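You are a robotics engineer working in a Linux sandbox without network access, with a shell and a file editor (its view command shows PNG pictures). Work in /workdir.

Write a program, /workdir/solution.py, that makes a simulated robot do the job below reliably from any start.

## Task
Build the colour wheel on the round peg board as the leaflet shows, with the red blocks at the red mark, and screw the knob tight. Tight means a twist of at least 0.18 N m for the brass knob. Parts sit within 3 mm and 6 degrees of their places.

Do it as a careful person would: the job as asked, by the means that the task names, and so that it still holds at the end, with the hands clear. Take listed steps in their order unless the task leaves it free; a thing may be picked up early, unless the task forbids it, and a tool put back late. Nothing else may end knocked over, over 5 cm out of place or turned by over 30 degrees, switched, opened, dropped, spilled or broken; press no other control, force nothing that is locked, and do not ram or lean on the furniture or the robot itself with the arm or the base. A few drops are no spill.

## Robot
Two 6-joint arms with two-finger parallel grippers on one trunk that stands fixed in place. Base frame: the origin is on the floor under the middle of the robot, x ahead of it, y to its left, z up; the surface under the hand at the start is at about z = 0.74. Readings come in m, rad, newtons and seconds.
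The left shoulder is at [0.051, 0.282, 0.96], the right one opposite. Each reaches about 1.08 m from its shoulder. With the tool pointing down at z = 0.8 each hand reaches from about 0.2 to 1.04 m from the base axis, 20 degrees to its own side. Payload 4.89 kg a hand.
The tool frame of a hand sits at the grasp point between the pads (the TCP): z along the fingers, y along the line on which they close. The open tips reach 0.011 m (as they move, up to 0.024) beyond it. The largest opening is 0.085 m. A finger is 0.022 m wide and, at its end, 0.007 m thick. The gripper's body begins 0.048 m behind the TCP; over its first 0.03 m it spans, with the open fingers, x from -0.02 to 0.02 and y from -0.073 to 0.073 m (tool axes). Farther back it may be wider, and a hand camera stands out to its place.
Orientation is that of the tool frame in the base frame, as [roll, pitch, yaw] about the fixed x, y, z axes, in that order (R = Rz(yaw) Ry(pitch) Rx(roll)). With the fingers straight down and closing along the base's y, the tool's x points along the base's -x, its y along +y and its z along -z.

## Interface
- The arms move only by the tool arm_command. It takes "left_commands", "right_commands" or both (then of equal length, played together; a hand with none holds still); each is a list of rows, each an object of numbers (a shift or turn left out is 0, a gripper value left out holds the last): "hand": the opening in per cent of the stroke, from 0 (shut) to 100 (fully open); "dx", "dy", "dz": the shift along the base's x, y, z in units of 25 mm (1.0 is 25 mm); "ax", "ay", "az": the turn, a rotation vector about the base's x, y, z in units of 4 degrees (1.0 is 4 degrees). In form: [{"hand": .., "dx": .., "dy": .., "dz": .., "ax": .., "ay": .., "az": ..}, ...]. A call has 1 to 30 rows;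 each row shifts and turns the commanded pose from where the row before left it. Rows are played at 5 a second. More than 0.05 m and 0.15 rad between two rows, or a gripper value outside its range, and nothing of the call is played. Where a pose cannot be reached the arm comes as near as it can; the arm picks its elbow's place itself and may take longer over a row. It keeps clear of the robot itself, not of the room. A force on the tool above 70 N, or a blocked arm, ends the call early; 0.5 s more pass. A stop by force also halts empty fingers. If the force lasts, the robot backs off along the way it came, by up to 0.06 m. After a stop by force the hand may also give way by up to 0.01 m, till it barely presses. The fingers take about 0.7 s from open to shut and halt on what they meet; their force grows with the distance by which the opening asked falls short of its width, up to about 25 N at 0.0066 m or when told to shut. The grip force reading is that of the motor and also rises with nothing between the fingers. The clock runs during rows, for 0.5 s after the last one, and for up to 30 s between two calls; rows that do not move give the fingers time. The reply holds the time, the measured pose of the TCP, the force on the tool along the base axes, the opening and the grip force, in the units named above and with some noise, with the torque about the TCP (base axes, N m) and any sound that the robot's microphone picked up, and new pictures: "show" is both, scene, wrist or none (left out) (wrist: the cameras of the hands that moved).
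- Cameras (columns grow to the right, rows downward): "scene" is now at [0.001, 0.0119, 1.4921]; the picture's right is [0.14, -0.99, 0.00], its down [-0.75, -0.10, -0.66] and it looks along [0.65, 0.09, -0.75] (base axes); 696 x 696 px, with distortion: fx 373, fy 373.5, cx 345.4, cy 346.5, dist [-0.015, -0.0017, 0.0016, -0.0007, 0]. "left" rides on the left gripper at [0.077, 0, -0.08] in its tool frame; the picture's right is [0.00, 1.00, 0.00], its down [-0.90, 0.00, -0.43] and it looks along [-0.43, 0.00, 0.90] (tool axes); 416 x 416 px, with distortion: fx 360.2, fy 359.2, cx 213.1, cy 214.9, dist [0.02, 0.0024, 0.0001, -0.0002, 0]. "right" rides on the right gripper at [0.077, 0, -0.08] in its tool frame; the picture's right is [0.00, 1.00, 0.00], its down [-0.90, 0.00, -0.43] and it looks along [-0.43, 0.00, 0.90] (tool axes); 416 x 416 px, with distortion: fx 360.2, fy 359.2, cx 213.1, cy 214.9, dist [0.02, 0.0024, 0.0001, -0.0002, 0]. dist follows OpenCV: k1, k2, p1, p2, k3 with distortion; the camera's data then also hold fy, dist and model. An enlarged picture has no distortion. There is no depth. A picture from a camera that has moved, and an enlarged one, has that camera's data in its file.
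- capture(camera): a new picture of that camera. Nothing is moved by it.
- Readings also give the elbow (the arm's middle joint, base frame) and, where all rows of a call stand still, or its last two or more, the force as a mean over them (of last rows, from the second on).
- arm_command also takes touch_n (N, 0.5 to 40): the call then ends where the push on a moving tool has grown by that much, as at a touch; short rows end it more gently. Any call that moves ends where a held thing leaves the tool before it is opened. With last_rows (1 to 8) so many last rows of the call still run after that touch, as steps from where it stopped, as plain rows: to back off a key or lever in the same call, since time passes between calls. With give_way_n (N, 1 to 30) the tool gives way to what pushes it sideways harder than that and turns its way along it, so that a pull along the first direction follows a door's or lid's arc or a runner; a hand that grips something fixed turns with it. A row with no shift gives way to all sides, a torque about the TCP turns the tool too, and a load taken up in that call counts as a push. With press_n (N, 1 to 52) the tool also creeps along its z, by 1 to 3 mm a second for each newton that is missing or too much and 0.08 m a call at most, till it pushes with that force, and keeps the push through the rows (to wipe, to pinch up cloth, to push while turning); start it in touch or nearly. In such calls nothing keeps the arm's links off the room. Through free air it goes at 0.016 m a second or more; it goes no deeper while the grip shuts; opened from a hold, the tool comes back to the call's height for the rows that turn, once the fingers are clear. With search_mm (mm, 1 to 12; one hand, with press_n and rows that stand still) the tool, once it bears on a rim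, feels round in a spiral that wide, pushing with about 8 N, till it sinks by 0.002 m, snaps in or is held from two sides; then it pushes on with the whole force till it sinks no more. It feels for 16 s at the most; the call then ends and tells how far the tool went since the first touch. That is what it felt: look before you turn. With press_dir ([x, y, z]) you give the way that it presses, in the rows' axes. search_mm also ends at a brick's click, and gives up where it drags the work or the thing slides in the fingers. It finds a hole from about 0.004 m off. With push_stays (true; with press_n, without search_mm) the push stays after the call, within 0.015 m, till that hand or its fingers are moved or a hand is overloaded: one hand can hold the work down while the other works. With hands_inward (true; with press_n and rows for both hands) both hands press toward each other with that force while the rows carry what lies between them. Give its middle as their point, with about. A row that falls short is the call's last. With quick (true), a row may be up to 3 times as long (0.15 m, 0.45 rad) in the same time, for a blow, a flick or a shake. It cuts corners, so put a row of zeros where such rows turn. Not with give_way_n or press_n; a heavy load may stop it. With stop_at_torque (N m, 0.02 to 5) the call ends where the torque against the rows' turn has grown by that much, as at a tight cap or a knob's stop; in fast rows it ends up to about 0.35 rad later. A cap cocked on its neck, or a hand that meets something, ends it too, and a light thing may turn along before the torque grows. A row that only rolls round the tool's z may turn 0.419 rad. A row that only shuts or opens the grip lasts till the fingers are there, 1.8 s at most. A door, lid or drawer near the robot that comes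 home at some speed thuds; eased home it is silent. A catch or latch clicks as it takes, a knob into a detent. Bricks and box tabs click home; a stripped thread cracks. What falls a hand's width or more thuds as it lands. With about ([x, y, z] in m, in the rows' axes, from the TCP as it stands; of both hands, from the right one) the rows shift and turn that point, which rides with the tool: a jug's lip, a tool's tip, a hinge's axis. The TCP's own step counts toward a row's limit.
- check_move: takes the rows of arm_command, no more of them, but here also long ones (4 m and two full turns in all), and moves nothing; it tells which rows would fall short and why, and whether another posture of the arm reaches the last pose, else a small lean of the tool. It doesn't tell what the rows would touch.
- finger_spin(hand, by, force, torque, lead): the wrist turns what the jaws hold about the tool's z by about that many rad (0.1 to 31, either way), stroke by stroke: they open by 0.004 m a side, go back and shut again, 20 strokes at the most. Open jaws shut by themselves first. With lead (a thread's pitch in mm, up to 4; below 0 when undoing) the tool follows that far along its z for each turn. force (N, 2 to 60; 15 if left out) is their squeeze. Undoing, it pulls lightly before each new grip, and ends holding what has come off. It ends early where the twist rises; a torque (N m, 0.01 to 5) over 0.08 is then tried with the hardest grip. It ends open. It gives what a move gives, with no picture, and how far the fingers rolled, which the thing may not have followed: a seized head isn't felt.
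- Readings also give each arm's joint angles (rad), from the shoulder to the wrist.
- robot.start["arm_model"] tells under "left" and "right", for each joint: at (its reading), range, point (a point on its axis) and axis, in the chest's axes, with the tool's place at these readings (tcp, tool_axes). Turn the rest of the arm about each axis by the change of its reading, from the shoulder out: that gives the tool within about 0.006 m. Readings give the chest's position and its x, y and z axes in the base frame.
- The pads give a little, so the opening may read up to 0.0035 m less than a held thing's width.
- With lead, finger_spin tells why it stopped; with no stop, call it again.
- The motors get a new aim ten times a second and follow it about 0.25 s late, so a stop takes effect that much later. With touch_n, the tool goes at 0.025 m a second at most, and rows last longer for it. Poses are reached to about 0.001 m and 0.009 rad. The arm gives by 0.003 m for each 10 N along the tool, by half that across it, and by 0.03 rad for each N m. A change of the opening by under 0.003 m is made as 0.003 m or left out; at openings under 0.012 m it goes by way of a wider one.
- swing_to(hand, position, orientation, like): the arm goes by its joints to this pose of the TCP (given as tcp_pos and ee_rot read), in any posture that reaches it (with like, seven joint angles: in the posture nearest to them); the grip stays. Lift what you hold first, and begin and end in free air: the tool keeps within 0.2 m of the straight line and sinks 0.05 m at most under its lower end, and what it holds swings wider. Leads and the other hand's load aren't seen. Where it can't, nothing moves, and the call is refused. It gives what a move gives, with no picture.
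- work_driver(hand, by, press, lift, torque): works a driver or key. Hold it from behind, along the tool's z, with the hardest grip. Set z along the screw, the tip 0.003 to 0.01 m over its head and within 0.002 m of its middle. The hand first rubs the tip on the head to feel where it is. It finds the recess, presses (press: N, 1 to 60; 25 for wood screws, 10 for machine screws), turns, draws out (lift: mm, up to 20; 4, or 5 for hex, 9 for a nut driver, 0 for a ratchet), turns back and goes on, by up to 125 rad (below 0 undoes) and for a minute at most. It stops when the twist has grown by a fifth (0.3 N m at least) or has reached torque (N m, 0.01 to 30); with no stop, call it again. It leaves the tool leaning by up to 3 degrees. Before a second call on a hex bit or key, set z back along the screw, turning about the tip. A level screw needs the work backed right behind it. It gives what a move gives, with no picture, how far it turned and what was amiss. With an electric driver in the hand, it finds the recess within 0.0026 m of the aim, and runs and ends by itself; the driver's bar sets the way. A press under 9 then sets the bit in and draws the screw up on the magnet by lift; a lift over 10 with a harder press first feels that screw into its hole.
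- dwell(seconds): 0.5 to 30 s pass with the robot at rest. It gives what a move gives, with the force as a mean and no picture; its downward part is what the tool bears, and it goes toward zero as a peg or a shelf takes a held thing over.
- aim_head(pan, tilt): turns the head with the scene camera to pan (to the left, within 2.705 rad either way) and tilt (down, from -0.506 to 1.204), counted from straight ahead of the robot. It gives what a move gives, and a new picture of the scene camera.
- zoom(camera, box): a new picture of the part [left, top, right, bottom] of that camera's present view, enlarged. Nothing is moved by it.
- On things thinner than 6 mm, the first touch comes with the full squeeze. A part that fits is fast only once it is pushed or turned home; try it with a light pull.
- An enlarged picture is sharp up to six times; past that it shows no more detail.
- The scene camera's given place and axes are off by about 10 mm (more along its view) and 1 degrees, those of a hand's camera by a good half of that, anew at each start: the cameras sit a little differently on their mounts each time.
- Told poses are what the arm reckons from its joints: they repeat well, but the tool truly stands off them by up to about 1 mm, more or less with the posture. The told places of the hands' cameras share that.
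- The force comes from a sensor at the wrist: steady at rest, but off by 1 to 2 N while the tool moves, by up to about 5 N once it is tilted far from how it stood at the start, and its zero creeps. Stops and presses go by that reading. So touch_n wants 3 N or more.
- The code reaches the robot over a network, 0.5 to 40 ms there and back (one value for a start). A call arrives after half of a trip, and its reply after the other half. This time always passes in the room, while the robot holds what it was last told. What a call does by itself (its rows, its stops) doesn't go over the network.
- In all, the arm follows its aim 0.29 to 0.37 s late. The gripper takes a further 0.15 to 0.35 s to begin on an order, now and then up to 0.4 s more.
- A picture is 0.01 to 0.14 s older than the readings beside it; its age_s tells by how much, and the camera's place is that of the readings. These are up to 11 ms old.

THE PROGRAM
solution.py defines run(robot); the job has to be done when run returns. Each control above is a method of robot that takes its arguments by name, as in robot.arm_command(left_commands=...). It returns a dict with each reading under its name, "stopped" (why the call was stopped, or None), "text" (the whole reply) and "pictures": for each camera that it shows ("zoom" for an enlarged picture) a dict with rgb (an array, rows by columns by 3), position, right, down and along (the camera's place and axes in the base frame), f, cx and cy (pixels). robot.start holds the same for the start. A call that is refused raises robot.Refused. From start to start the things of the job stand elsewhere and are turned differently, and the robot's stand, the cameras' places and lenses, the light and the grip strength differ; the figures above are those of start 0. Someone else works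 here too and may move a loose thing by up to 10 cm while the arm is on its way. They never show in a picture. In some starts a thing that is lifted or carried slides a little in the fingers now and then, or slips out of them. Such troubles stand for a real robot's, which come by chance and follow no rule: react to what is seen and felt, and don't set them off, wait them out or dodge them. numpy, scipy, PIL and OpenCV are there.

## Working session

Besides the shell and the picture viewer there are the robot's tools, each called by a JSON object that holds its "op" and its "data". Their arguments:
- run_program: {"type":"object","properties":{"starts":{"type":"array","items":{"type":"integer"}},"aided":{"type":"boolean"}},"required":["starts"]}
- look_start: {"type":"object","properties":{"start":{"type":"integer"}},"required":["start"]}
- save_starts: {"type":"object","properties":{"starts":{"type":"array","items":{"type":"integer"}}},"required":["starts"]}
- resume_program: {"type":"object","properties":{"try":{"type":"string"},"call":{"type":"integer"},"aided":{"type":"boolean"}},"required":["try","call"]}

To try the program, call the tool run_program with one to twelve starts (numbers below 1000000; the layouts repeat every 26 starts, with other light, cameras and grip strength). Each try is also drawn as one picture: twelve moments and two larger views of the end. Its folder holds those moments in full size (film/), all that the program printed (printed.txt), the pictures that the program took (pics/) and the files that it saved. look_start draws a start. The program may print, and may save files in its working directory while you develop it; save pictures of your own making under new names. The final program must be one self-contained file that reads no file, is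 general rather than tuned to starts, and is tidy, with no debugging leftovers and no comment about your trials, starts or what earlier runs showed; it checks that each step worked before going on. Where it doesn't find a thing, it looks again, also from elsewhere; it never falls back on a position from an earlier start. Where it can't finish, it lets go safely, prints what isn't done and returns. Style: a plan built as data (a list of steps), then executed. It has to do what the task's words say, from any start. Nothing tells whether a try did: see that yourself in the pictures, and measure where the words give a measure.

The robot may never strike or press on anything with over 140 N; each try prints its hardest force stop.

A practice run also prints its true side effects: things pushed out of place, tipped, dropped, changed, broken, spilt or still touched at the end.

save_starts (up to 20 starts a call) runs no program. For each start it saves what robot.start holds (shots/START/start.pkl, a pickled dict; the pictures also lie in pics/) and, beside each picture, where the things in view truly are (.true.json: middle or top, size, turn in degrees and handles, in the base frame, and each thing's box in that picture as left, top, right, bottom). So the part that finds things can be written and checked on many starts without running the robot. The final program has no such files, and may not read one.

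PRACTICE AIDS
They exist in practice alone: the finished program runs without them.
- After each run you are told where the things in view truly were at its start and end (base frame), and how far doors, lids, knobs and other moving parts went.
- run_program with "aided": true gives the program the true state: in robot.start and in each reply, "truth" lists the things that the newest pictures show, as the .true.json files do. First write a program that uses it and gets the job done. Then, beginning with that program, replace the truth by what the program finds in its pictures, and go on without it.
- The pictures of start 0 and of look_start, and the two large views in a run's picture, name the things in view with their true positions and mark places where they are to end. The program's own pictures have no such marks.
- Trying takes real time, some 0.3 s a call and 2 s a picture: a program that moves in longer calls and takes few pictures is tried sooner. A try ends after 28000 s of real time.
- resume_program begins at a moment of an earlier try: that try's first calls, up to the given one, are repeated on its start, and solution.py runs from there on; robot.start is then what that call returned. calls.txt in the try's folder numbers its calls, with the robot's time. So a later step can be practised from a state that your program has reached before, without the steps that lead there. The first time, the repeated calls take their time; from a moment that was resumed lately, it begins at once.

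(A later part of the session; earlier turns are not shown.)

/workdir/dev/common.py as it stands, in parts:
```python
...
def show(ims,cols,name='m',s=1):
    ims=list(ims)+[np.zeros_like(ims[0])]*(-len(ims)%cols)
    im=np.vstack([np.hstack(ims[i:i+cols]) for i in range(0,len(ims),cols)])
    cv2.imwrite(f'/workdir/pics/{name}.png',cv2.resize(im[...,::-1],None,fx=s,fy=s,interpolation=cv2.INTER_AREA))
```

View /workdir/pics/m.png

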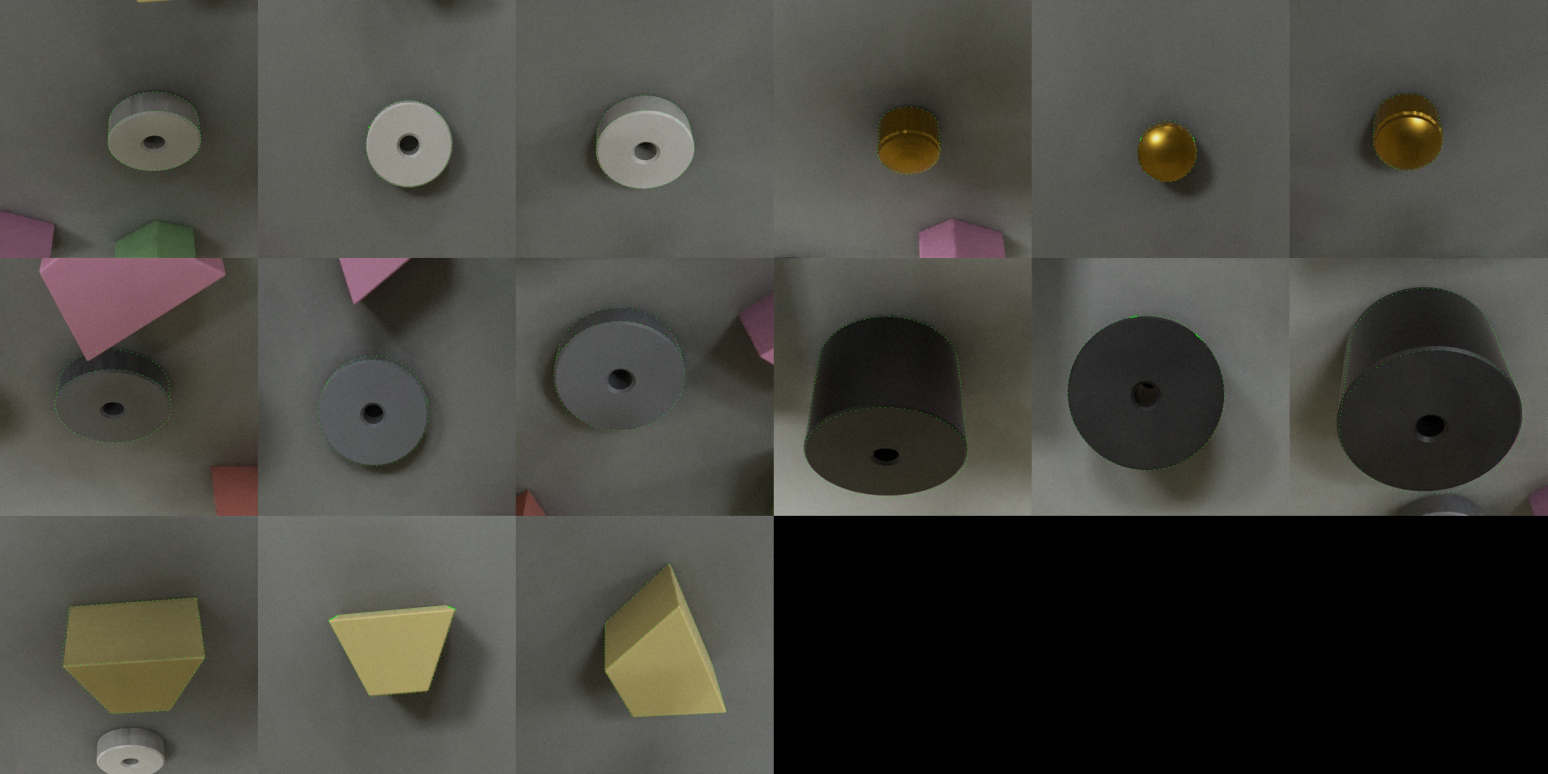

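```bash
cd /workdir; ls; ls dev runs; cat dev/p1_geometry.py; cat dev/p2_vision.py
```

```text
dev
lay.py
pics
runs
shots
solution.py
start0
dev:
a1.py
a2.py
a3.py
a4.py
a5.py
a6.py
cal0cal.pkl
cal0calz.pkl
cal2cal.pkl
cal2calz.pkl
cal5cal.pkl
cal5calz.pkl
cal8cal.pkl
cal8calz.pkl
calr0.pkl
common.py
e1.py
e2.py
e3.py
e4.py
lib0.py
mont.py
p1_geometry.py
p2_vision.py
v0.py
x0.pkl

runs:
001_start0
003_start0
004_start0
005_start0
006_start0
006_start2
006_start5
006_start8
"""Builds the colour wheel on the round peg board and screws the knob tight.

The left hand builds; the right hand fetches what the left one cannot reach.
Every part is found in the hand cameras' pictures by fitting its outline.
Lengths are in metres and angles in radians; a pose is a 4 x 4 matrix.
"""
from dataclasses import dataclass, field

import cv2
import numpy as np
from numpy.linalg import inv, norm
from scipy import ndimage
from scipy.spatial import ConvexHull
from scipy.spatial.transform import Rotation

MM = 0.001
DEG = np.pi / 180
UP = np.array([0.0, 0.0, 1.0])


# ---------------------------------------------------------------- geometry

def turn(vector):
    return cv2.Rodrigues(np.asarray(vector, float))[0]


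def rotvec(matrix):
    return Rotation.from_matrix(matrix[:3, :3]).as_rotvec()


def pose(place=(0, 0, 0), axes=None):
    result = np.eye(4)
    result[:3, 3] = place
    if axes is not None:
        result[:3, :3] = axes
    return result


def flat(x, y, z, yaw=0.0):
    return pose((x, y, z), turn(yaw * UP))


def nudge(change):
    """The pose for a shift and a rotation vector."""
    return pose(change[:3], turn(change[3:6]))


def shifted(frame, shift):
    return pose(shift) @ frame


def raised(frame, height):
    return shifted(frame, height * UP)


def apply(frame, points):
    return points @ frame[:3, :3].T + frame[:3, 3]


def unit(vectors):
    return vectors / np.maximum(norm(vectors, axis=-1, keepdims=True), 1e-12)


def heading(angle):
    return np.stack([np.cos(angle), np.sin(angle), np.zeros_like(angle)], -1)


def yaw_of(frame):
    return np.arctan2(frame[1, 0], frame[0, 0])


def tilt_of(frame):
    return np.arccos(np.clip(frame[2, 2], -1, 1))


def wrapped(angle):
    return (angle + np.pi) % (2 * np.pi) - np.pi


def apart(a, b):
    """The level distance between two poses."""
    return norm(a[:2, 3] - b[:2, 3])


class Solid:
    """A convex body. Each row of edges holds a point on an edge, the edge's
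    direction and the normals of the two faces that meet there."""

    def __init__(self, corners, pitch=2 * MM):
        self.corners = np.asarray(corners, float)
        hull = ConvexHull(self.corners)
        self.planes = np.unique(hull.equations.round(6) + 0.0, axis=0)
        self.middle = (self.corners.min(0) + self.corners.max(0)) / 2
        self.radius = norm(self.corners - self.middle, axis=1).max()
        normals = hull.equations[:, :3]
        rows = []
        for i, others in enumerate(hull.neighbors):
            for k, j in enumerate(others):
                if i < j and normals[i] @ normals[j] < 0.9999:
                    ends = self.corners[np.delete(hull.simplices[i], k)]
                    rows.append(edge_rows(*ends, normals[i], normals[j], pitch))
        self.edges = np.concatenate(rows)

    def distance(self, points):
        """How far the points lie outside; never more than they truly do."""
        return (points @ self.planes[:, :3].T + self.planes[:, 3]).max(-1)

    def hides(self, eye, points, margin=0.0):
        """Which lines of sight from the eye to the points pass through the body."""
        start = self.planes[:, :3] @ eye + self.planes[:, 3] - margin
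        rate = (points - eye) @ self.planes[:, :3].T
        share = -start / np.where(abs(rate) < 1e-9, 1e-9, rate)
        enter = np.where(rate <= -1e-9, share, 0).max(1)
        leave = np.where(rate > -1e-9, share, 1).min(1)
        return np.maximum(enter, 0) < np.minimum(leave, 1)


def edge_rows(a, b, normal, other_normal, pitch):
    count = max(1, round(norm(b - a) / pitch))
    points = a + np.outer((np.arange(count) + 0.5) / count, b - a)
    return np.array([[p, unit(b - a), normal, other_normal] for p in points])


def painted(corners, pitch=2 * MM):
    """The edge rows of a figure on a level face; its two normals are the same."""
    pairs = zip(corners, np.roll(corners, -1, 0))
    return np.concatenate([edge_rows(a, b, UP, UP, pitch) for a, b in pairs])


def ring(radius, z, sides=32):
    return radius * heading(np.arange(sides) * 2 * np.pi / sides) + z * UP


def lathe(profile, sides=32, pitch=2 * MM):
    """A round body from (radius, height) pairs in mm."""
    return Solid(np.vstack([ring(r * MM, z * MM, sides) for r, z in profile]), pitch)


def cuboid(low, high):
    """The corners of a box that is given in mm."""
    return np.array([(x, y, z) for x in (low[0], high[0]) for y in (low[1], high[1])
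                     for z in (low[2], high[2])]) * MM


def wedge(depth, length, height):
    """An eighth of a ring, in mm. Its x points to the long side, away from the post."""
    short = length - 2 * depth * np.tan(np.pi / 8)
    return Solid(np.array([(x, side * y, z) for x, y in ((depth / 2, length / 2), (-depth / 2, short / 2))
                           for side in (-1, 1) for z in (0, height)]) * MM)


# ---------------------------------------------------------------- pictures

class View:
    """A picture, the place of its camera and the robot's own bodies in front of it."""

    def __init__(self, picture, mount, screens=()):
        self.rgb = picture["rgb"].astype(np.float32)
        u, _, v = np.linalg.svd(np.array([picture[k] for k in ("right", "down", "along")]).T)
        self.told = pose(picture["position"], u @ v)
        self.frame = self.told @ mount
        self.focal = np.array([picture["f"], picture.get("fy", picture["f"])])
        self.centre = np.array([picture["cx"], picture["cy"]])
        self.bend = np.asarray(picture.get("dist", np.zeros(5)), float)
        self.screens = list(screens)
        logs = np.log(self.rgb + 30)
        light = logs.mean(2, keepdims=True)
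        self.contrast = 100 * (logs - 0.6 * light)

    @property
    def eye(self):
        return self.frame[:3, 3]

    def pixels(self, points):
        """Where points that are given in the camera's frame show in the picture."""
        depth = np.maximum(points[..., 2], 0.01)
        x, y = np.clip(points[..., 0] / depth, -2, 2), np.clip(points[..., 1] / depth, -2, 2)
        k1, k2, p1, p2 = self.bend[:4]
        r = x * x + y * y
        gain = 1 + r * (k1 + r * k2)
        return np.stack([x * gain + 2 * p1 * x * y + p2 * (r + 2 * x * x),
                         y * gain + 2 * p2 * x * y + p1 * (r + 2 * y * y)], -1) * self.focal + self.centre

    def project(self, points):
        return self.pixels(apply(inv(self.frame), points))

    def inside(self, pixels, border=0):
        return ((pixels >= border) & (pixels <= len(self.rgb) - 1 - border)).all(-1)

    def sees(self, points, bodies=(), border=3):
        """Which points lie in the picture and behind neither the hand nor the bodies."""
        seen = self.inside(self.project(points), border)
        for group, margin in ((self.screens, 2.5 * MM), (bodies, -0.4 * MM)):
            for solid, frame in group:
                back = inv(frame)
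                seen[seen] = ~solid.hides(apply(back, self.eye), apply(back, points[seen]), margin)
        return seen


def sample(image, pixels):
    """The image's values between its pixels."""
    rows = pixels.reshape(len(pixels), -1, 2).astype(np.float32)
    values = cv2.remap(image, rows[..., 0], rows[..., 1], cv2.INTER_LINEAR, borderMode=cv2.BORDER_REPLICATE)
    return values.reshape(*pixels.shape[:-1], -1)


def visible_edges(view, edges, frame, bodies=()):
    """The edge points that should show, their pixels and the edges' normals in the picture."""
    sight = unit(apply(inv(frame), view.eye) - edges[:, 0])
    one, other = (edges[:, 2] * sight).sum(1), (edges[:, 3] * sight).sum(1)
    bend = (edges[:, 2] * edges[:, 3]).sum(1)
    crease = (np.minimum(one, other) > 0.12) & ((bend < 0.8) | (bend > 0.9999))
    edges = edges[((one > 0) != (other > 0)) | crease]
    edges = edges[view.sees(apply(frame, edges[:, 0]), bodies, border=6)]
    pixels = view.project(apply(frame, edges[:, 0]))
    along = unit(view.project(apply(frame, edges[:, 0] + 0.1 * MM * edges[:, 1])) - pixels)
    return edges[:, 0], pixels, along[:, ::-1] * (1, -1)


def nearest_steps(view, pixels, normals, reach):
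    """How far along each normal the clearest step in colour lies, and how clear it is."""
    if not len(pixels):
        return np.zeros(0), np.zeros(0)
    offsets = np.arange(-np.ceil(reach) - 1.5, np.ceil(reach) + 1.6, 0.5)
    along = normals[:, ::-1] * (-1, 1)
    grid = (pixels[:, None, None] + offsets[:, None, None] * normals[:, None, None]
            + np.arange(-2, 3)[:, None] * along[:, None, None])
    profile = sample(view.contrast, grid).mean(2)
    slope = norm(profile[:, 4:] + profile[:, 3:-1] - profile[:, 1:-3] - profile[:, :-4], axis=-1) / 3
    before, here, after, offsets = slope[:, :-2], slope[:, 1:-1], slope[:, 2:], offsets[3:-3]
    peaks = here * (here >= before) * (here > after)
    best = np.argmax(np.sqrt(peaks) / (1 + 0.5 * (offsets / reach) ** 2), 1)
    a, b, c, strength = (values[np.arange(len(best)), best] for values in (before, here, after, peaks))
    return offsets[best] + np.clip(0.25 * (a - c) / np.minimum(a - 2 * b + c, -1e-6), -0.25, 0.25), strength


@dataclass
class Fit:
    values: np.ndarray
    support: float
    count: int
    frame: np.ndarray = None


def fit_edges(scenes, place, spreads, reaches, faint=1.0):
    """Adjusts some values until the models' edges lie on those of the pictures.

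    A scene is (view, edges, bodies in the way). place(values) gives a camera
    pose and a model pose for each scene. spreads tells how far each value is
    expected to lie from zero, and reaches how far, in pixels, each round looks.
    """
    spreads = np.asarray(spreads, float)
    values = np.zeros(len(spreads))
    for reach in reaches:
        found = []
        for (view, edges, bodies), (camera, frame) in zip(scenes, place(values)):
            view.frame = camera
            points, pixels, normals = visible_edges(view, edges, frame, bodies)
            offsets, strength = nearest_steps(view, pixels, normals, reach)
            found.append((view, points, pixels + offsets[:, None] * normals, normals, strength))
        strength = np.concatenate([item[-1] for item in found])
        trust = np.clip(strength / faint - 0.7, 0, 3) / 3

        def misses(trial):
            return np.concatenate([((view.pixels(apply(inv(camera) @ frame, points)) - pixels) * normals).sum(1)
                                   for (view, points, pixels, normals, _), (camera, frame)
                                   in zip(found, place(trial))])

        miss = misses(values)
        slopes = np.stack([misses(values + step) - miss for step in np.diag(spreads) * 0.01], 1) * 100
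        scale, change = max(0.45, reach / 4), np.zeros(len(values))
        for width in (3, 2, 1, 1, 1):
            weights = trust / (1 + ((miss + slopes @ change) / (width * scale)) ** 2) ** 2 / (3 * scale) ** 2
            change = -np.linalg.solve((slopes.T * weights) @ slopes + np.eye(len(values)),
                                      (slopes.T * weights) @ miss + values / spreads)
        values = values + change * spreads
    for (view, _, _), (camera, _) in zip(scenes, place(values)):
        view.frame = camera
    agree = (abs(miss + slopes @ change) < 1.0) & (trust > 0.1)
    return Fit(values, agree.sum() / max(len(agree), 1), int(agree.sum()))


def fit_pose(view, edges, guess, spreads, reaches, bodies=(), faint=1.0):
    """Fits one model's pose; the spreads are for shifts and turns in the model's own frame."""
    free = np.flatnonzero(spreads)
    camera = view.frame

    def moved(values):
        change = np.zeros(6)
        change[free] = values
        return guess @ nudge(change)

    fit = fit_edges([(view, edges, bodies)], lambda values: [(camera, moved(values))],
                    np.asarray(spreads)[free], reaches, faint)
    fit.frame = moved(fit.values)
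    return fit
```

```bash
cd /workdir/dev; cat common.py; cat lib0.py; cat e4.py; cat a4.py; cat a6.py
```

```text
import pickle, sys, time
for f in ('p1_geometry.py','p2_vision.py'): exec(compile(open('/workdir/dev/'+f).read(),f,'exec'))
np.set_printoptions(precision=2, suppress=True, linewidth=170)
def draw(view,items,scale=2):
    im=cv2.resize(view.rgb.astype(np.uint8),None,fx=scale,fy=scale,interpolation=cv2.INTER_CUBIC)
    for edges,frame,*b in items:
        for p in visible_edges(view,edges,frame,*b)[1]:
            cv2.circle(im,tuple(np.round((p+0.5)*scale-0.5).astype(int).tolist()),0,(0,255,0),-1)
    return im
def show(ims,cols,name='m',s=1):
    ims=list(ims)+[np.zeros_like(ims[0])]*(-len(ims)%cols)
    im=np.vstack([np.hstack(ims[i:i+cols]) for i in range(0,len(ims),cols)])
    cv2.imwrite(f'/workdir/pics/{name}.png',cv2.resize(im[...,::-1],None,fx=s,fy=s,interpolation=cv2.INTER_AREA))
import numpy as np, pickle, cv2, time
from scipy.spatial.transform import Rotation as Rot
np.set_printoptions(precision=4, suppress=True, linewidth=160)
DEG=np.pi/180
def rv(v): return Rot.from_rotvec(np.asarray(v,float)).as_matrix()
def down(yaw=0.0, lean=0.0, tilt=0.0):
    R0=np.diag([-1.,1.,-1.])
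    return rv([0,0,yaw])@R0@rv([0,lean,0])@rv([tilt,0,0])
class Bot:
    def __init__(s,robot):
        s.r=robot; s.last=robot.start; s.log=[]; s.n=0
    def pose(s,h):
        return np.array(s.last[h+'_tcp_pos']), Rot.from_euler('xyz',s.last[h+'_ee_rot']).as_matrix()
    def call(s,name,**kw):
        t=time.time()
        r=getattr(s.r,name)(**kw)
        if 'left_tcp_pos' in r: s.last=r
        s.n+=1
        return r
    def move(s,h,p,R=None,hand=None,step=0.04,astep=0.12,rest=0,**kw):
        p0,R0=s.pose(h)
        if R is None: R=R0
        d=np.asarray(p,float)-p0; w=Rot.from_matrix(R@R0.T).as_rotvec()
        n=int(max(1,np.ceil(np.linalg.norm(d)/step),np.ceil(np.linalg.norm(w)/astep)))
        row=dict(zip(('dx','dy','dz','ax','ay','az'),[*(d/n/0.025),*(w/n/(4*DEG))]))
        row={k:float(v) for k,v in row.items()}
        if hand is not None: row['hand']=hand
        rows=[row]*n+[{}]*rest
        for i in range(0,len(rows),30):
            r=s.call('arm_command',**{h+'_commands':rows[i:i+30]},**kw)
            if r['stopped']: break
        p1,R1=s.pose(h)
        print(s.n,'move',h,np.array(p),'err mm',(p1-p)*1000,'deg',Rot.from_matrix(R1@R.T).as_rotvec()/DEG,'F',r[h+'_force'],'gap',r[h+'_finger_gap'],'t',r['t'],r['stopped'] or '')
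        return r
    def grip(s,h,v):
        r=s.call('arm_command',**{h+'_commands':[{'hand':v}]})
        print(s.n,'grip',h,v,r[h+'_finger_gap'],r[h+'_gripper_force'],r[h+'_force'],r['t'],r['stopped'] or '')
        return r
    def shot(s,cam,box=None,tag=''):
        r=s.call('zoom',camera=cam,box=box) if box else s.call('capture',camera=cam)
        pic=r['pictures']['zoom' if box else cam]
        s.log.append(dict(cam=cam,tag=tag,pic=pic,state={k:v for k,v in s.last.items() if k not in('pictures','text')},box=box))
        pass
        return pic
    def save(s): pickle.dump(s.log,open('log.pkl','wb'))
def look_pose(cam, target, yaw):
    z=np.asarray(target,float)-cam; z/=np.linalg.norm(z)
    r=np.array([-np.sin(yaw),np.cos(yaw),0]); r-=z*(r@z); r/=np.linalg.norm(r)
    Rc=np.array([r,np.cross(z,r),z]).T
    M=np.array([[0,1,0],[-0.903,0,-0.43],[-0.43,0,0.903]]).T
    R=Rc@M.T; U,_,V=np.linalg.svd(R); R=U@V
    return cam-R@np.array([0.077,0,-0.08]),R
def run(robot):
    b=Bot(robot)
    T={t['name']:t for t in robot.start['truth']}
    C=np.array(T['round peg board']['centre']); C[2]=0.76
    b.move('right',[0.47,-0.56,1.05],down(0))
    b.move('left',[0.39,0.55,1.12],down(0))
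    b.call('aim_head',pan=0.06,tilt=0.72)
    b.shot('scene',tag='full'); b.shot('scene',[148,148,548,548],tag='zoom')
    for yaw,off in [(0,(-0.08,0,0.30)),(0,(-0.03,0,0.22)),(0,(-0.16,0,0.18)),(-60,(-0.08,0.1,0.22)),(-120,(-0.03,0.04,0.27)),(-120,(0.0,0.04,0.2)),(-60,(-0.06,-0.03,0.24)),(0,(-0.1,0.08,0.24)),(60,(-0.08,-0.06,0.22)),(120,(-0.04,-0.04,0.27)),(60,(-0.06,0.03,0.22))]:
        p,R=look_pose(C+off,C,yaw*DEG)
        b.move('left',p,R,step=0.1,astep=0.3,quick=True,rest=1)
        b.shot('left',tag='cal'); b.shot('left',[58,58,358,358],tag='calz')
    b.move('left',[0.7,0.2,0.95],down(0),step=0.1,astep=0.3,quick=True)
    for h,pts in (('left',[(0.72,0.2),(0.92,0.2),(0.92,0.45),(0.72,0.45)]),('right',[(0.72,-0.35),(0.92,-0.35),(0.9,-0.12),(0.72,-0.1)])):
        for x,y in pts:
            p,R=look_pose(np.array([x-0.09,y,1.08]),[x,y,0.74],0)
            b.move(h,p,R,step=0.1,astep=0.3,quick=True,rest=1)
            b.shot(h,tag='survey')
    if robot.start['head pan, tilt'][0]==0.136:
        for x,y in [(0.73,-0.13),(0.72,-0.23),(0.83,-0.16),(0.89,-0.2),(0.88,-0.3),(0.64,-0.12)]:
            for off,yaw in (((-0.14,0,0.12),0),((-0.03,0,0.2),0),((-0.02,-0.1,0.14),70)):
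                p,R=look_pose(np.array([x,y,0.75])+off,[x,y,0.75],yaw*DEG)
                b.move('right',p,R,step=0.1,astep=0.3,quick=True,rest=1)
                b.shot('right',[108,108,308,308],tag='part')
        b.move('right',[0.6,-0.3,1.0],down(0))
        Rr=rv([90*DEG,0,0])@down(0,25*DEG)
        b.move('right',[0.68,-0.12,1.03],Rr)
        b.move('left',[0.68,0.2,0.95],down(0),hand=38)
        b.shot('right',tag='grip')
        b.move('left',[0.68,0.2,0.95],down(90*DEG))
        b.shot('right',tag='grip')
        b.grip('left',100)
        b.shot('right',tag='grip')
    b.save()
from common import *
DISC=lathe([(118,-20),(120,-18),(120,-2),(118,0)],36,3*MM)
def rimrows():
    e=DISC.edges; return e[abs(e[:,0,2]+2*MM)<1e-6]
PEGS=[Solid(apply(flat(0,0,0,k*np.pi/4)@pose((r,0,0)),np.vstack([cuboid((-9,-5,0),(9,5,6.5)),cuboid((-7.5,-3.5,7),(7.5,3.5,8))]))) for r in (.082,.046) for k in range(8)]
MARK=painted(np.array([(101,0,0),(114,-26,0),(117,0,0),(114,26,0)])*MM,1*MM)
POST=lathe([(4,0),(4,78),(2.8,80)],12)
pe=np.concatenate([p.edges for p in PEGS]); pe=pe[pe[:,0,2]>6.4*MM]
E={'rim':np.concatenate([rimrows(),MARK]),'all':np.concatenate([rimrows(),MARK,pe]),'peg':pe}
FING=[Solid(cuboid((-20,s*38,-60),(20,s*75,13))) for s in (-1,1)]
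truth={0:(0.854,0.179,-88),2:(0.839,0.011,-90),5:(0.862,0.047,90),8:(0.832,0.176,-89)}
if __name__=='__main__':
  for st,(x,y,yaw) in truth.items():
    log=pickle.load(open(f'../runs/006_start{st}/log.pkl','rb'))
    for tag in ('cal','calz'):
        V=[]
        for l in log:
            if l['tag']==tag:
                s=l['state']; T=pose(s['left_tcp_pos'],Rotation.from_euler('xyz',s['left_ee_rot']).as_matrix())
                V.append(View(l['pic'],np.eye(4),[(f,T) for f in FING]))
        B0=flat(x,y,0.76,(yaw-90)*DEG); M0=np.eye(4)
        for key,reaches in (('rim',(20,12,6,3,2)),('all',(2,1.5,1.5))):
            t=time.time()
            place=lambda v:[(w.told@M0@nudge(v[:6]),B0@flat(*v[6:10])) for w in V]
            f=fit_edges([(w,E[key],[(POST,B0)]) for w in V],place,[6e-3]*3+[0.012]*3+[.01,.01,.003,.05],reaches)
            M0=M0@nudge(f.values[:6]); B0=B0@flat(*f.values[6:10])
            print(st,tag,key,M0[:3,3]*1e3,rotvec(M0)/DEG,B0[:3,3]*1e3,'%.2f'%(yaw_of(B0)/DEG+90),'%.2f'%f.support,f.count,'%.1fs'%(time.time()-t))
        pickle.dump((M0,B0),open(f'cal{st}{tag}.pkl','wb'))
        for key in ('rim','peg'):
            r=np.array([fit_pose(w,E[key],B0,[2e-3,2e-3,0,0,0,0.02],(2,1.5,1.5),[(POST,B0)]).values for w in V])*(1e3,1e3,1/DEG)
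            print('     per view',key,'mean',r.mean(0),'sd',r.std(0),'max',abs(r).max(0))
from common import *
log=pickle.load(open('../runs/006_start0/log.pkl','rb'))
FING=[Solid(cuboid((-20,s*38,-60),(20,s*75,13))) for s in (-1,1)]
def mk(l,M=np.eye(4)):
    s=l['state'];h=l['cam']; T=pose(s[h+'_tcp_pos'],Rotation.from_euler('xyz',s[h+'_ee_rot']).as_matrix())
    return View(l['pic'],M,[(f,T) for f in FING])
V=[mk(l) for l in log if l['tag']=='part']
def back(v,u,z):
    d=v.frame[:3,:3]@np.array([*((np.array(u)-v.centre)/v.focal),1]); return v.eye+d*(z-v.eye[2])/d[2]
def hole(h,r=5.3): return painted(ring(r*MM,h*MM,16))
def cyl(r,h,c=0.7): return np.concatenate([lathe([(r,0),(r,h-c),(r-c,h)]).edges])
def cyl(r,h): return lathe([(r,0),(r,h)]).edges
px=lambda x,y,c:((x-250*c)/0.6,(y-250)/0.6)
M=[('white',cyl(18,10),0,back(V[1],px(146,389,0),.75)),('knob',lathe([(12,0),(12,14),(10,17),(5,19)]).edges,1,back(V[4],px(381,396,1),.755)),
   ('grey',cyl(23,10),3,back(V[10],px(860,398,3),.75)),('hub',cyl(28,46),4,back(V[13],px(1109,380,4),.786)),('pale',wedge(32,50,31).edges,5,np.array([.64,-.121,0]))]
F=[flat(p[0],p[1],0.74,(185*DEG if n=='pale' else 0)) for n,_,_,p in M]; Mt=np.eye(4)
# per-view coarse alignment gives the mount, then everything together
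def sc(a,b,c): return np.diag([1+a,1+b,1+c,1])
sel=[(i,V[3*M[i][2]+k]) for i in range(5) for k in range(3)]
for rounds,ss in (((30,24,20,16,12,8),1e-4),((8,6,4,3,2,2,2,2),0.1)):
    def place(v): return [(w.told@Mt@nudge(v[:6]),F[i]@flat(v[6+6*i],v[7+6*i],0,v[8+6*i] if i==4 else 0)@sc(v[9+6*i],v[10+6*i] if i==4 else v[9+6*i],v[11+6*i])) for i,w in sel]
    f=fit_edges([(w,M[i][1],()) for i,w in sel],place,[6e-3]*3+[.012]*3+[.01,.01,.05,ss,ss,ss]*5,rounds)
    P=place(f.values); Mt=Mt@nudge(f.values[:6])
    print(Mt[:3,3]*1e3,rotvec(Mt)/DEG,f.support)
    for i in range(5):
        v=f.values[6+6*i:12+6*i]; F[i]=F[i]@flat(v[0],v[1],0,v[2] if i==4 else 0); ext=np.ptp(M[i][1][:,0],axis=0)*1e3
        print(M[i][0],F[i][:3,3]*1e3,1+v[3:],ext*(1+v[[3,4 if i==4 else 3,5]]))
show([draw(w,[(M[i][1],p[1])],1) for (i,w),p in zip(sel,P)][0:15],6,s=0.62)
pickle.dump(Mt,open('calr0.pkl','wb'))
# blocks from the left camera
M0,B0=pickle.load(open('cal0calz.pkl','rb'))
l4=pickle.load(open('../runs/004_start0/log.pkl','rb'))
W=[mk(l4[i],M0) for i in (0,1,2)]
for w in W: w.screens=[]
G=flat(.736,.362,.74,177*DEG); E=wedge(36,82,18).edges
f=fit_edges([(w,E,()) for w in W],lambda v:[(w.told@M0,G@flat(v[0],v[1],0,v[2])@sc(*v[3:])) for w in W],[.003,.003,.03,.03,.03,.05],(8,4,2,2,2))
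print('deep',f.values[:2]*1e3,(1+f.values[3:])*(36,82,18),f.support)
```

View /workdir/start0/pics/000_scene.png

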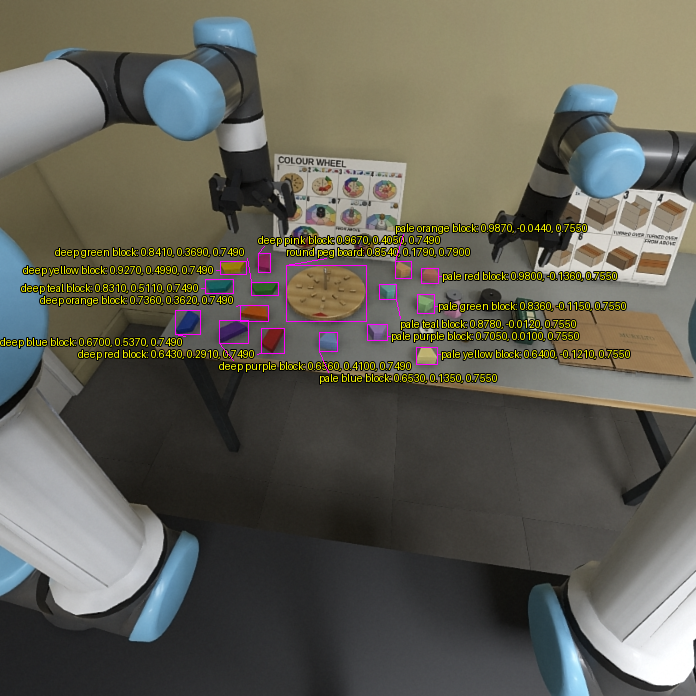

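```bash
cd /workdir; cat lay.py; ls pics shots shots/0 shots/0/pics; cat shots/0/pics/*scene.true.json | head -c 1500; python3 - <<'E'
import pickle
s=pickle.load(open('/workdir/shots/0/start.pkl','rb'))
print(s.keys())
import json
print(json.dumps(s['arm_model'])[:3000])
print(s['text'][:1500])
E
```

```text
import json, numpy as np, glob
for i in range(12):
    th={}
    for c in ('scene','left','right'):
        for t in json.load(open(f'shots/{i}/pics/000_{c}.true.json'))['things']:
            th[t['name']]=t
    L=np.array([.06,.42]);R=np.array([.06,-.42])
    b=th['round peg board']
    print(i,'board',b['centre'],b['yaw'],'dL %.3f dR %.3f'%(np.linalg.norm(b['centre'][:2]-L),np.linalg.norm(b['centre'][:2]-R)), len(th))
    s=''
    for n,t in th.items():
        if n=='round peg board': continue
        p=np.array(t['centre'][:2])
        dl,dr=np.linalg.norm(p-L),np.linalg.norm(p-R)
        if 'block' not in n and i<12: print('   ',n,t['centre'],t['size'])
        if dl>0.91: s+=' %s(%.2f,%.2f L%.2f R%.2f);'%(n.replace(' block',''),p[0],p[1],dl,dr)
    print('   ',s)
pics:
leaf.png
m.png
m2.png
starts.png

shots:
0
1
10
11
2
3
4
5
6
7
8
9

shots/0:
pics
start.pkl

shots/0/pics:
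000_left.json
000_left.png
000_left.true.json
000_right.json
000_right.png
000_right.true.json
000_scene.json
000_scene.png
000_scene.true.json
{"time_s": 0.0, "things": [{"name": "round peg board", "centre": [0.854, 0.179, 0.79], "size": [0.24, 0.24, 0.1], "yaw": -88.0, "tilt": 0, "foot_top_z": [0.74, 0.84], "box": [286, 265, 366, 321]}, {"name": "deep red block", "centre": [0.643, 0.291, 0.749], "size": [0.082, 0.036, 0.018], "yaw": 172.0, "tilt": 0, "foot_top_z": [0.74, 0.758], "box": [261, 328, 284, 353]}, {"name": "deep orange block", "centre": [0.736, 0.362, 0.749], "size": [0.082, 0.036, 0.018], "yaw": 87.0, "tilt": 0, "foot_top_z": [0.74, 0.758], "box": [240, 305, 268, 321]}, {"name": "deep yellow block", "centre": [0.927, 0.499, 0.749], "size": [0.082, 0.036, 0.018], "yaw": -74.0, "tilt": 0, "foot_top_z": [0.74, 0.758], "box": [220, 261, 246, 274]}, {"name": "deep green block", "centre": [0.841, 0.369, 0.749], "size": [0.082, 0.036, 0.018], "yaw": -78.0, "tilt": 0, "foot_top_z": [0.74, 0.758], "box": [251, 282, 278, 295]}, {"name": "deep teal block", "centre": [0.831, 0.511, 0.749], "size": [0.082, 0.036, 0.018], "yaw": -77.0, "tilt": 0, "foot_top_z": [0.74, 0.758], "box": [205, 279, 233, 293]}, {"name": "deep blue block", "centre": [0.67, 0.537, 0.749], "size": [0.082, 0.036, 0.018], "yaw": -1.0, "tilt": 0, "foot_top_z": [0.74, 0.758], "box": [175, 310, 200, 334]}, {"name": "deep purple block", "centre": [0.656, 0.41, 0.749], "size": [0.082, 0.036, 0.018], "yaw": 135.0, "tilt": 0, "foot_top_z": [0.74, 0.758], "box": [219, 320, 248, 343]}, {"name": "deep pink block", "centre": [0.967, 0.405, 0.749], "size": dict_keys(['stopped', 'text', 't', 'left_tcp_pos', 'left_ee_rot', 'left_force', 'left_torque', 'left_finger_gap', 'left_gripper_force', 'left_joint angles',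 'left_elbow', 'right_tcp_pos', 'right_ee_rot', 'right_force', 'right_torque', 'right_finger_gap', 'right_gripper_force', 'right_joint angles', 'right_elbow', 'chest position', 'chest axes', 'head pan, tilt', 'pictures', 'arm_model'])
{"left": {"at": [0.06423, 0.11589, 0.0, 1.50674, 1.62281, 1.5708, 0.06458], "range": [[-2.96706, 2.96706], [-1.65806, 1.95477], [0.0, 0.0], [0.03491, 2.86234], [-1.15192, 4.76475], [-2.96706, 2.96706], [-3.05433, 3.05433]], "point": [[0.06, 0.42, 0.0], [0.0511, 0.2823, 0.0], [0.0511, 0.2823, 0.0], [0.1086, 0.4099, 0.4221], [0.4993, 0.3847, 0.4018], [0.4911, 0.258, 0.4018], [0.5909, 0.2515, 0.3018]], "axis": [[0.0, 0.0, -1.0], [0.0642, 0.9979, 0.0], [0.0, 0.0, 0.0], [0.0642, 0.9979, 0.0], [-0.0642, -0.9979, 0.0], [0.9979, -0.0642, 0.0001], [-0.0001, 0.0, 1.0]], "slides": [false, false, false, false, false, false, false], "tcp": [0.5909, 0.2516, 0.1597], "tool_axes": [[-1.0, -0.0002, -0.0001], [-0.0002, 1.0, 0.0], [0.0001, 0.0, -1.0]]}, "right": {"at": [0.04206, 0.32498, 0.0, 1.42663, 1.75074, 1.57097, 0.04171], "range": [[-2.96706, 2.96706], [-1.65806, 1.95477], [0.0, 0.0], [0.03491, 2.86234], [-1.15192, 4.76475], [-2.96706, 2.96706], [-3.05433, 3.05433]], "point": [[0.06, -0.42, 0.0], [0.0542, -0.2821, 0.0], [0.0542, -0.2821, 0.0], [0.1953, -0.4073, 0.4027], [0.5806, -0.3911, 0.3322], [0.5752, -0.2642, 0.3322], [0.6751, -0.2601, 0.2321]], "axis": [[0.0, 0.0, 1.0], [-0.042, 0.9991, 0.0], [0.0, 0.0, 0.0], [-0.042, 0.9991, 0.0], [0.042, -0.9991, 0.0], [-0.9991, -0.042, 0.001], [-0.001, -0.0003, -1.0]], "slides": [false, false, false, false, false, false, false], "tcp": [0.6749, -0.2601, 0.0901], "tool_axes": [[-1.0, -0.0003, 0.001], [-0.0003, 1.0, -0.0003], [-0.001, -0.0003, -1.0]]}}
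t: 0.0
left_tcp_pos: [0.5909, 0.2514, 1.1199]
left_ee_rot: [-3.142, 0.0, -3.141]
left_force: [0.0, 0.0, 0.0]
left_torque: [0.0, 0.0, 0.0]
left_finger_gap: 0.0851
left_gripper_force: 0.0
left_joint angles: [0.065, 0.115, 0.0, 1.506, 1.623, 1.571, 0.065]
left_elbow: [0.109, 0.41, 1.382]
right_tcp_pos: [0.6749, -0.2603, 1.0502]
right_ee_rot: [-3.142, -0.002, -3.142]
right_force: [0.0, 0.0, 0.0]
right_torque: [0.0, 0.0, 0.0]
right_finger_gap: 0.0851
right_gripper_force: 0.0
right_joint angles: [0.042, 0.325, 0.0, 1.426, 1.751, 1.571, 0.042]
right_elbow: [0.1952, -0.4069, 1.3631]
chest position: [0.0, 0.0001, 0.9601]
chest axes: [[1.0, -0.0004, 0.0], [0.0004, 1.0, 0.0], [0.0, 0.0, 1.0]]
head pan, tilt: [0.136, 0.855]
```

```bash
cd /workdir/dev; python3 - <<'E'
from common import *
ims=[]
for st in (0,2,5,8):
    log=pickle.load(open(f'../runs/006_start{st}/log.pkl','rb'))
    for l in log:
        if l['tag']=='zoom': print(l['pic']['rgb'].shape); ims.append(l['pic']['rgb'])
show(ims,2,s=1)
E
```

```text
(696, 696, 3)
(696, 696, 3)
(696, 696, 3)
(696, 696, 3)
```

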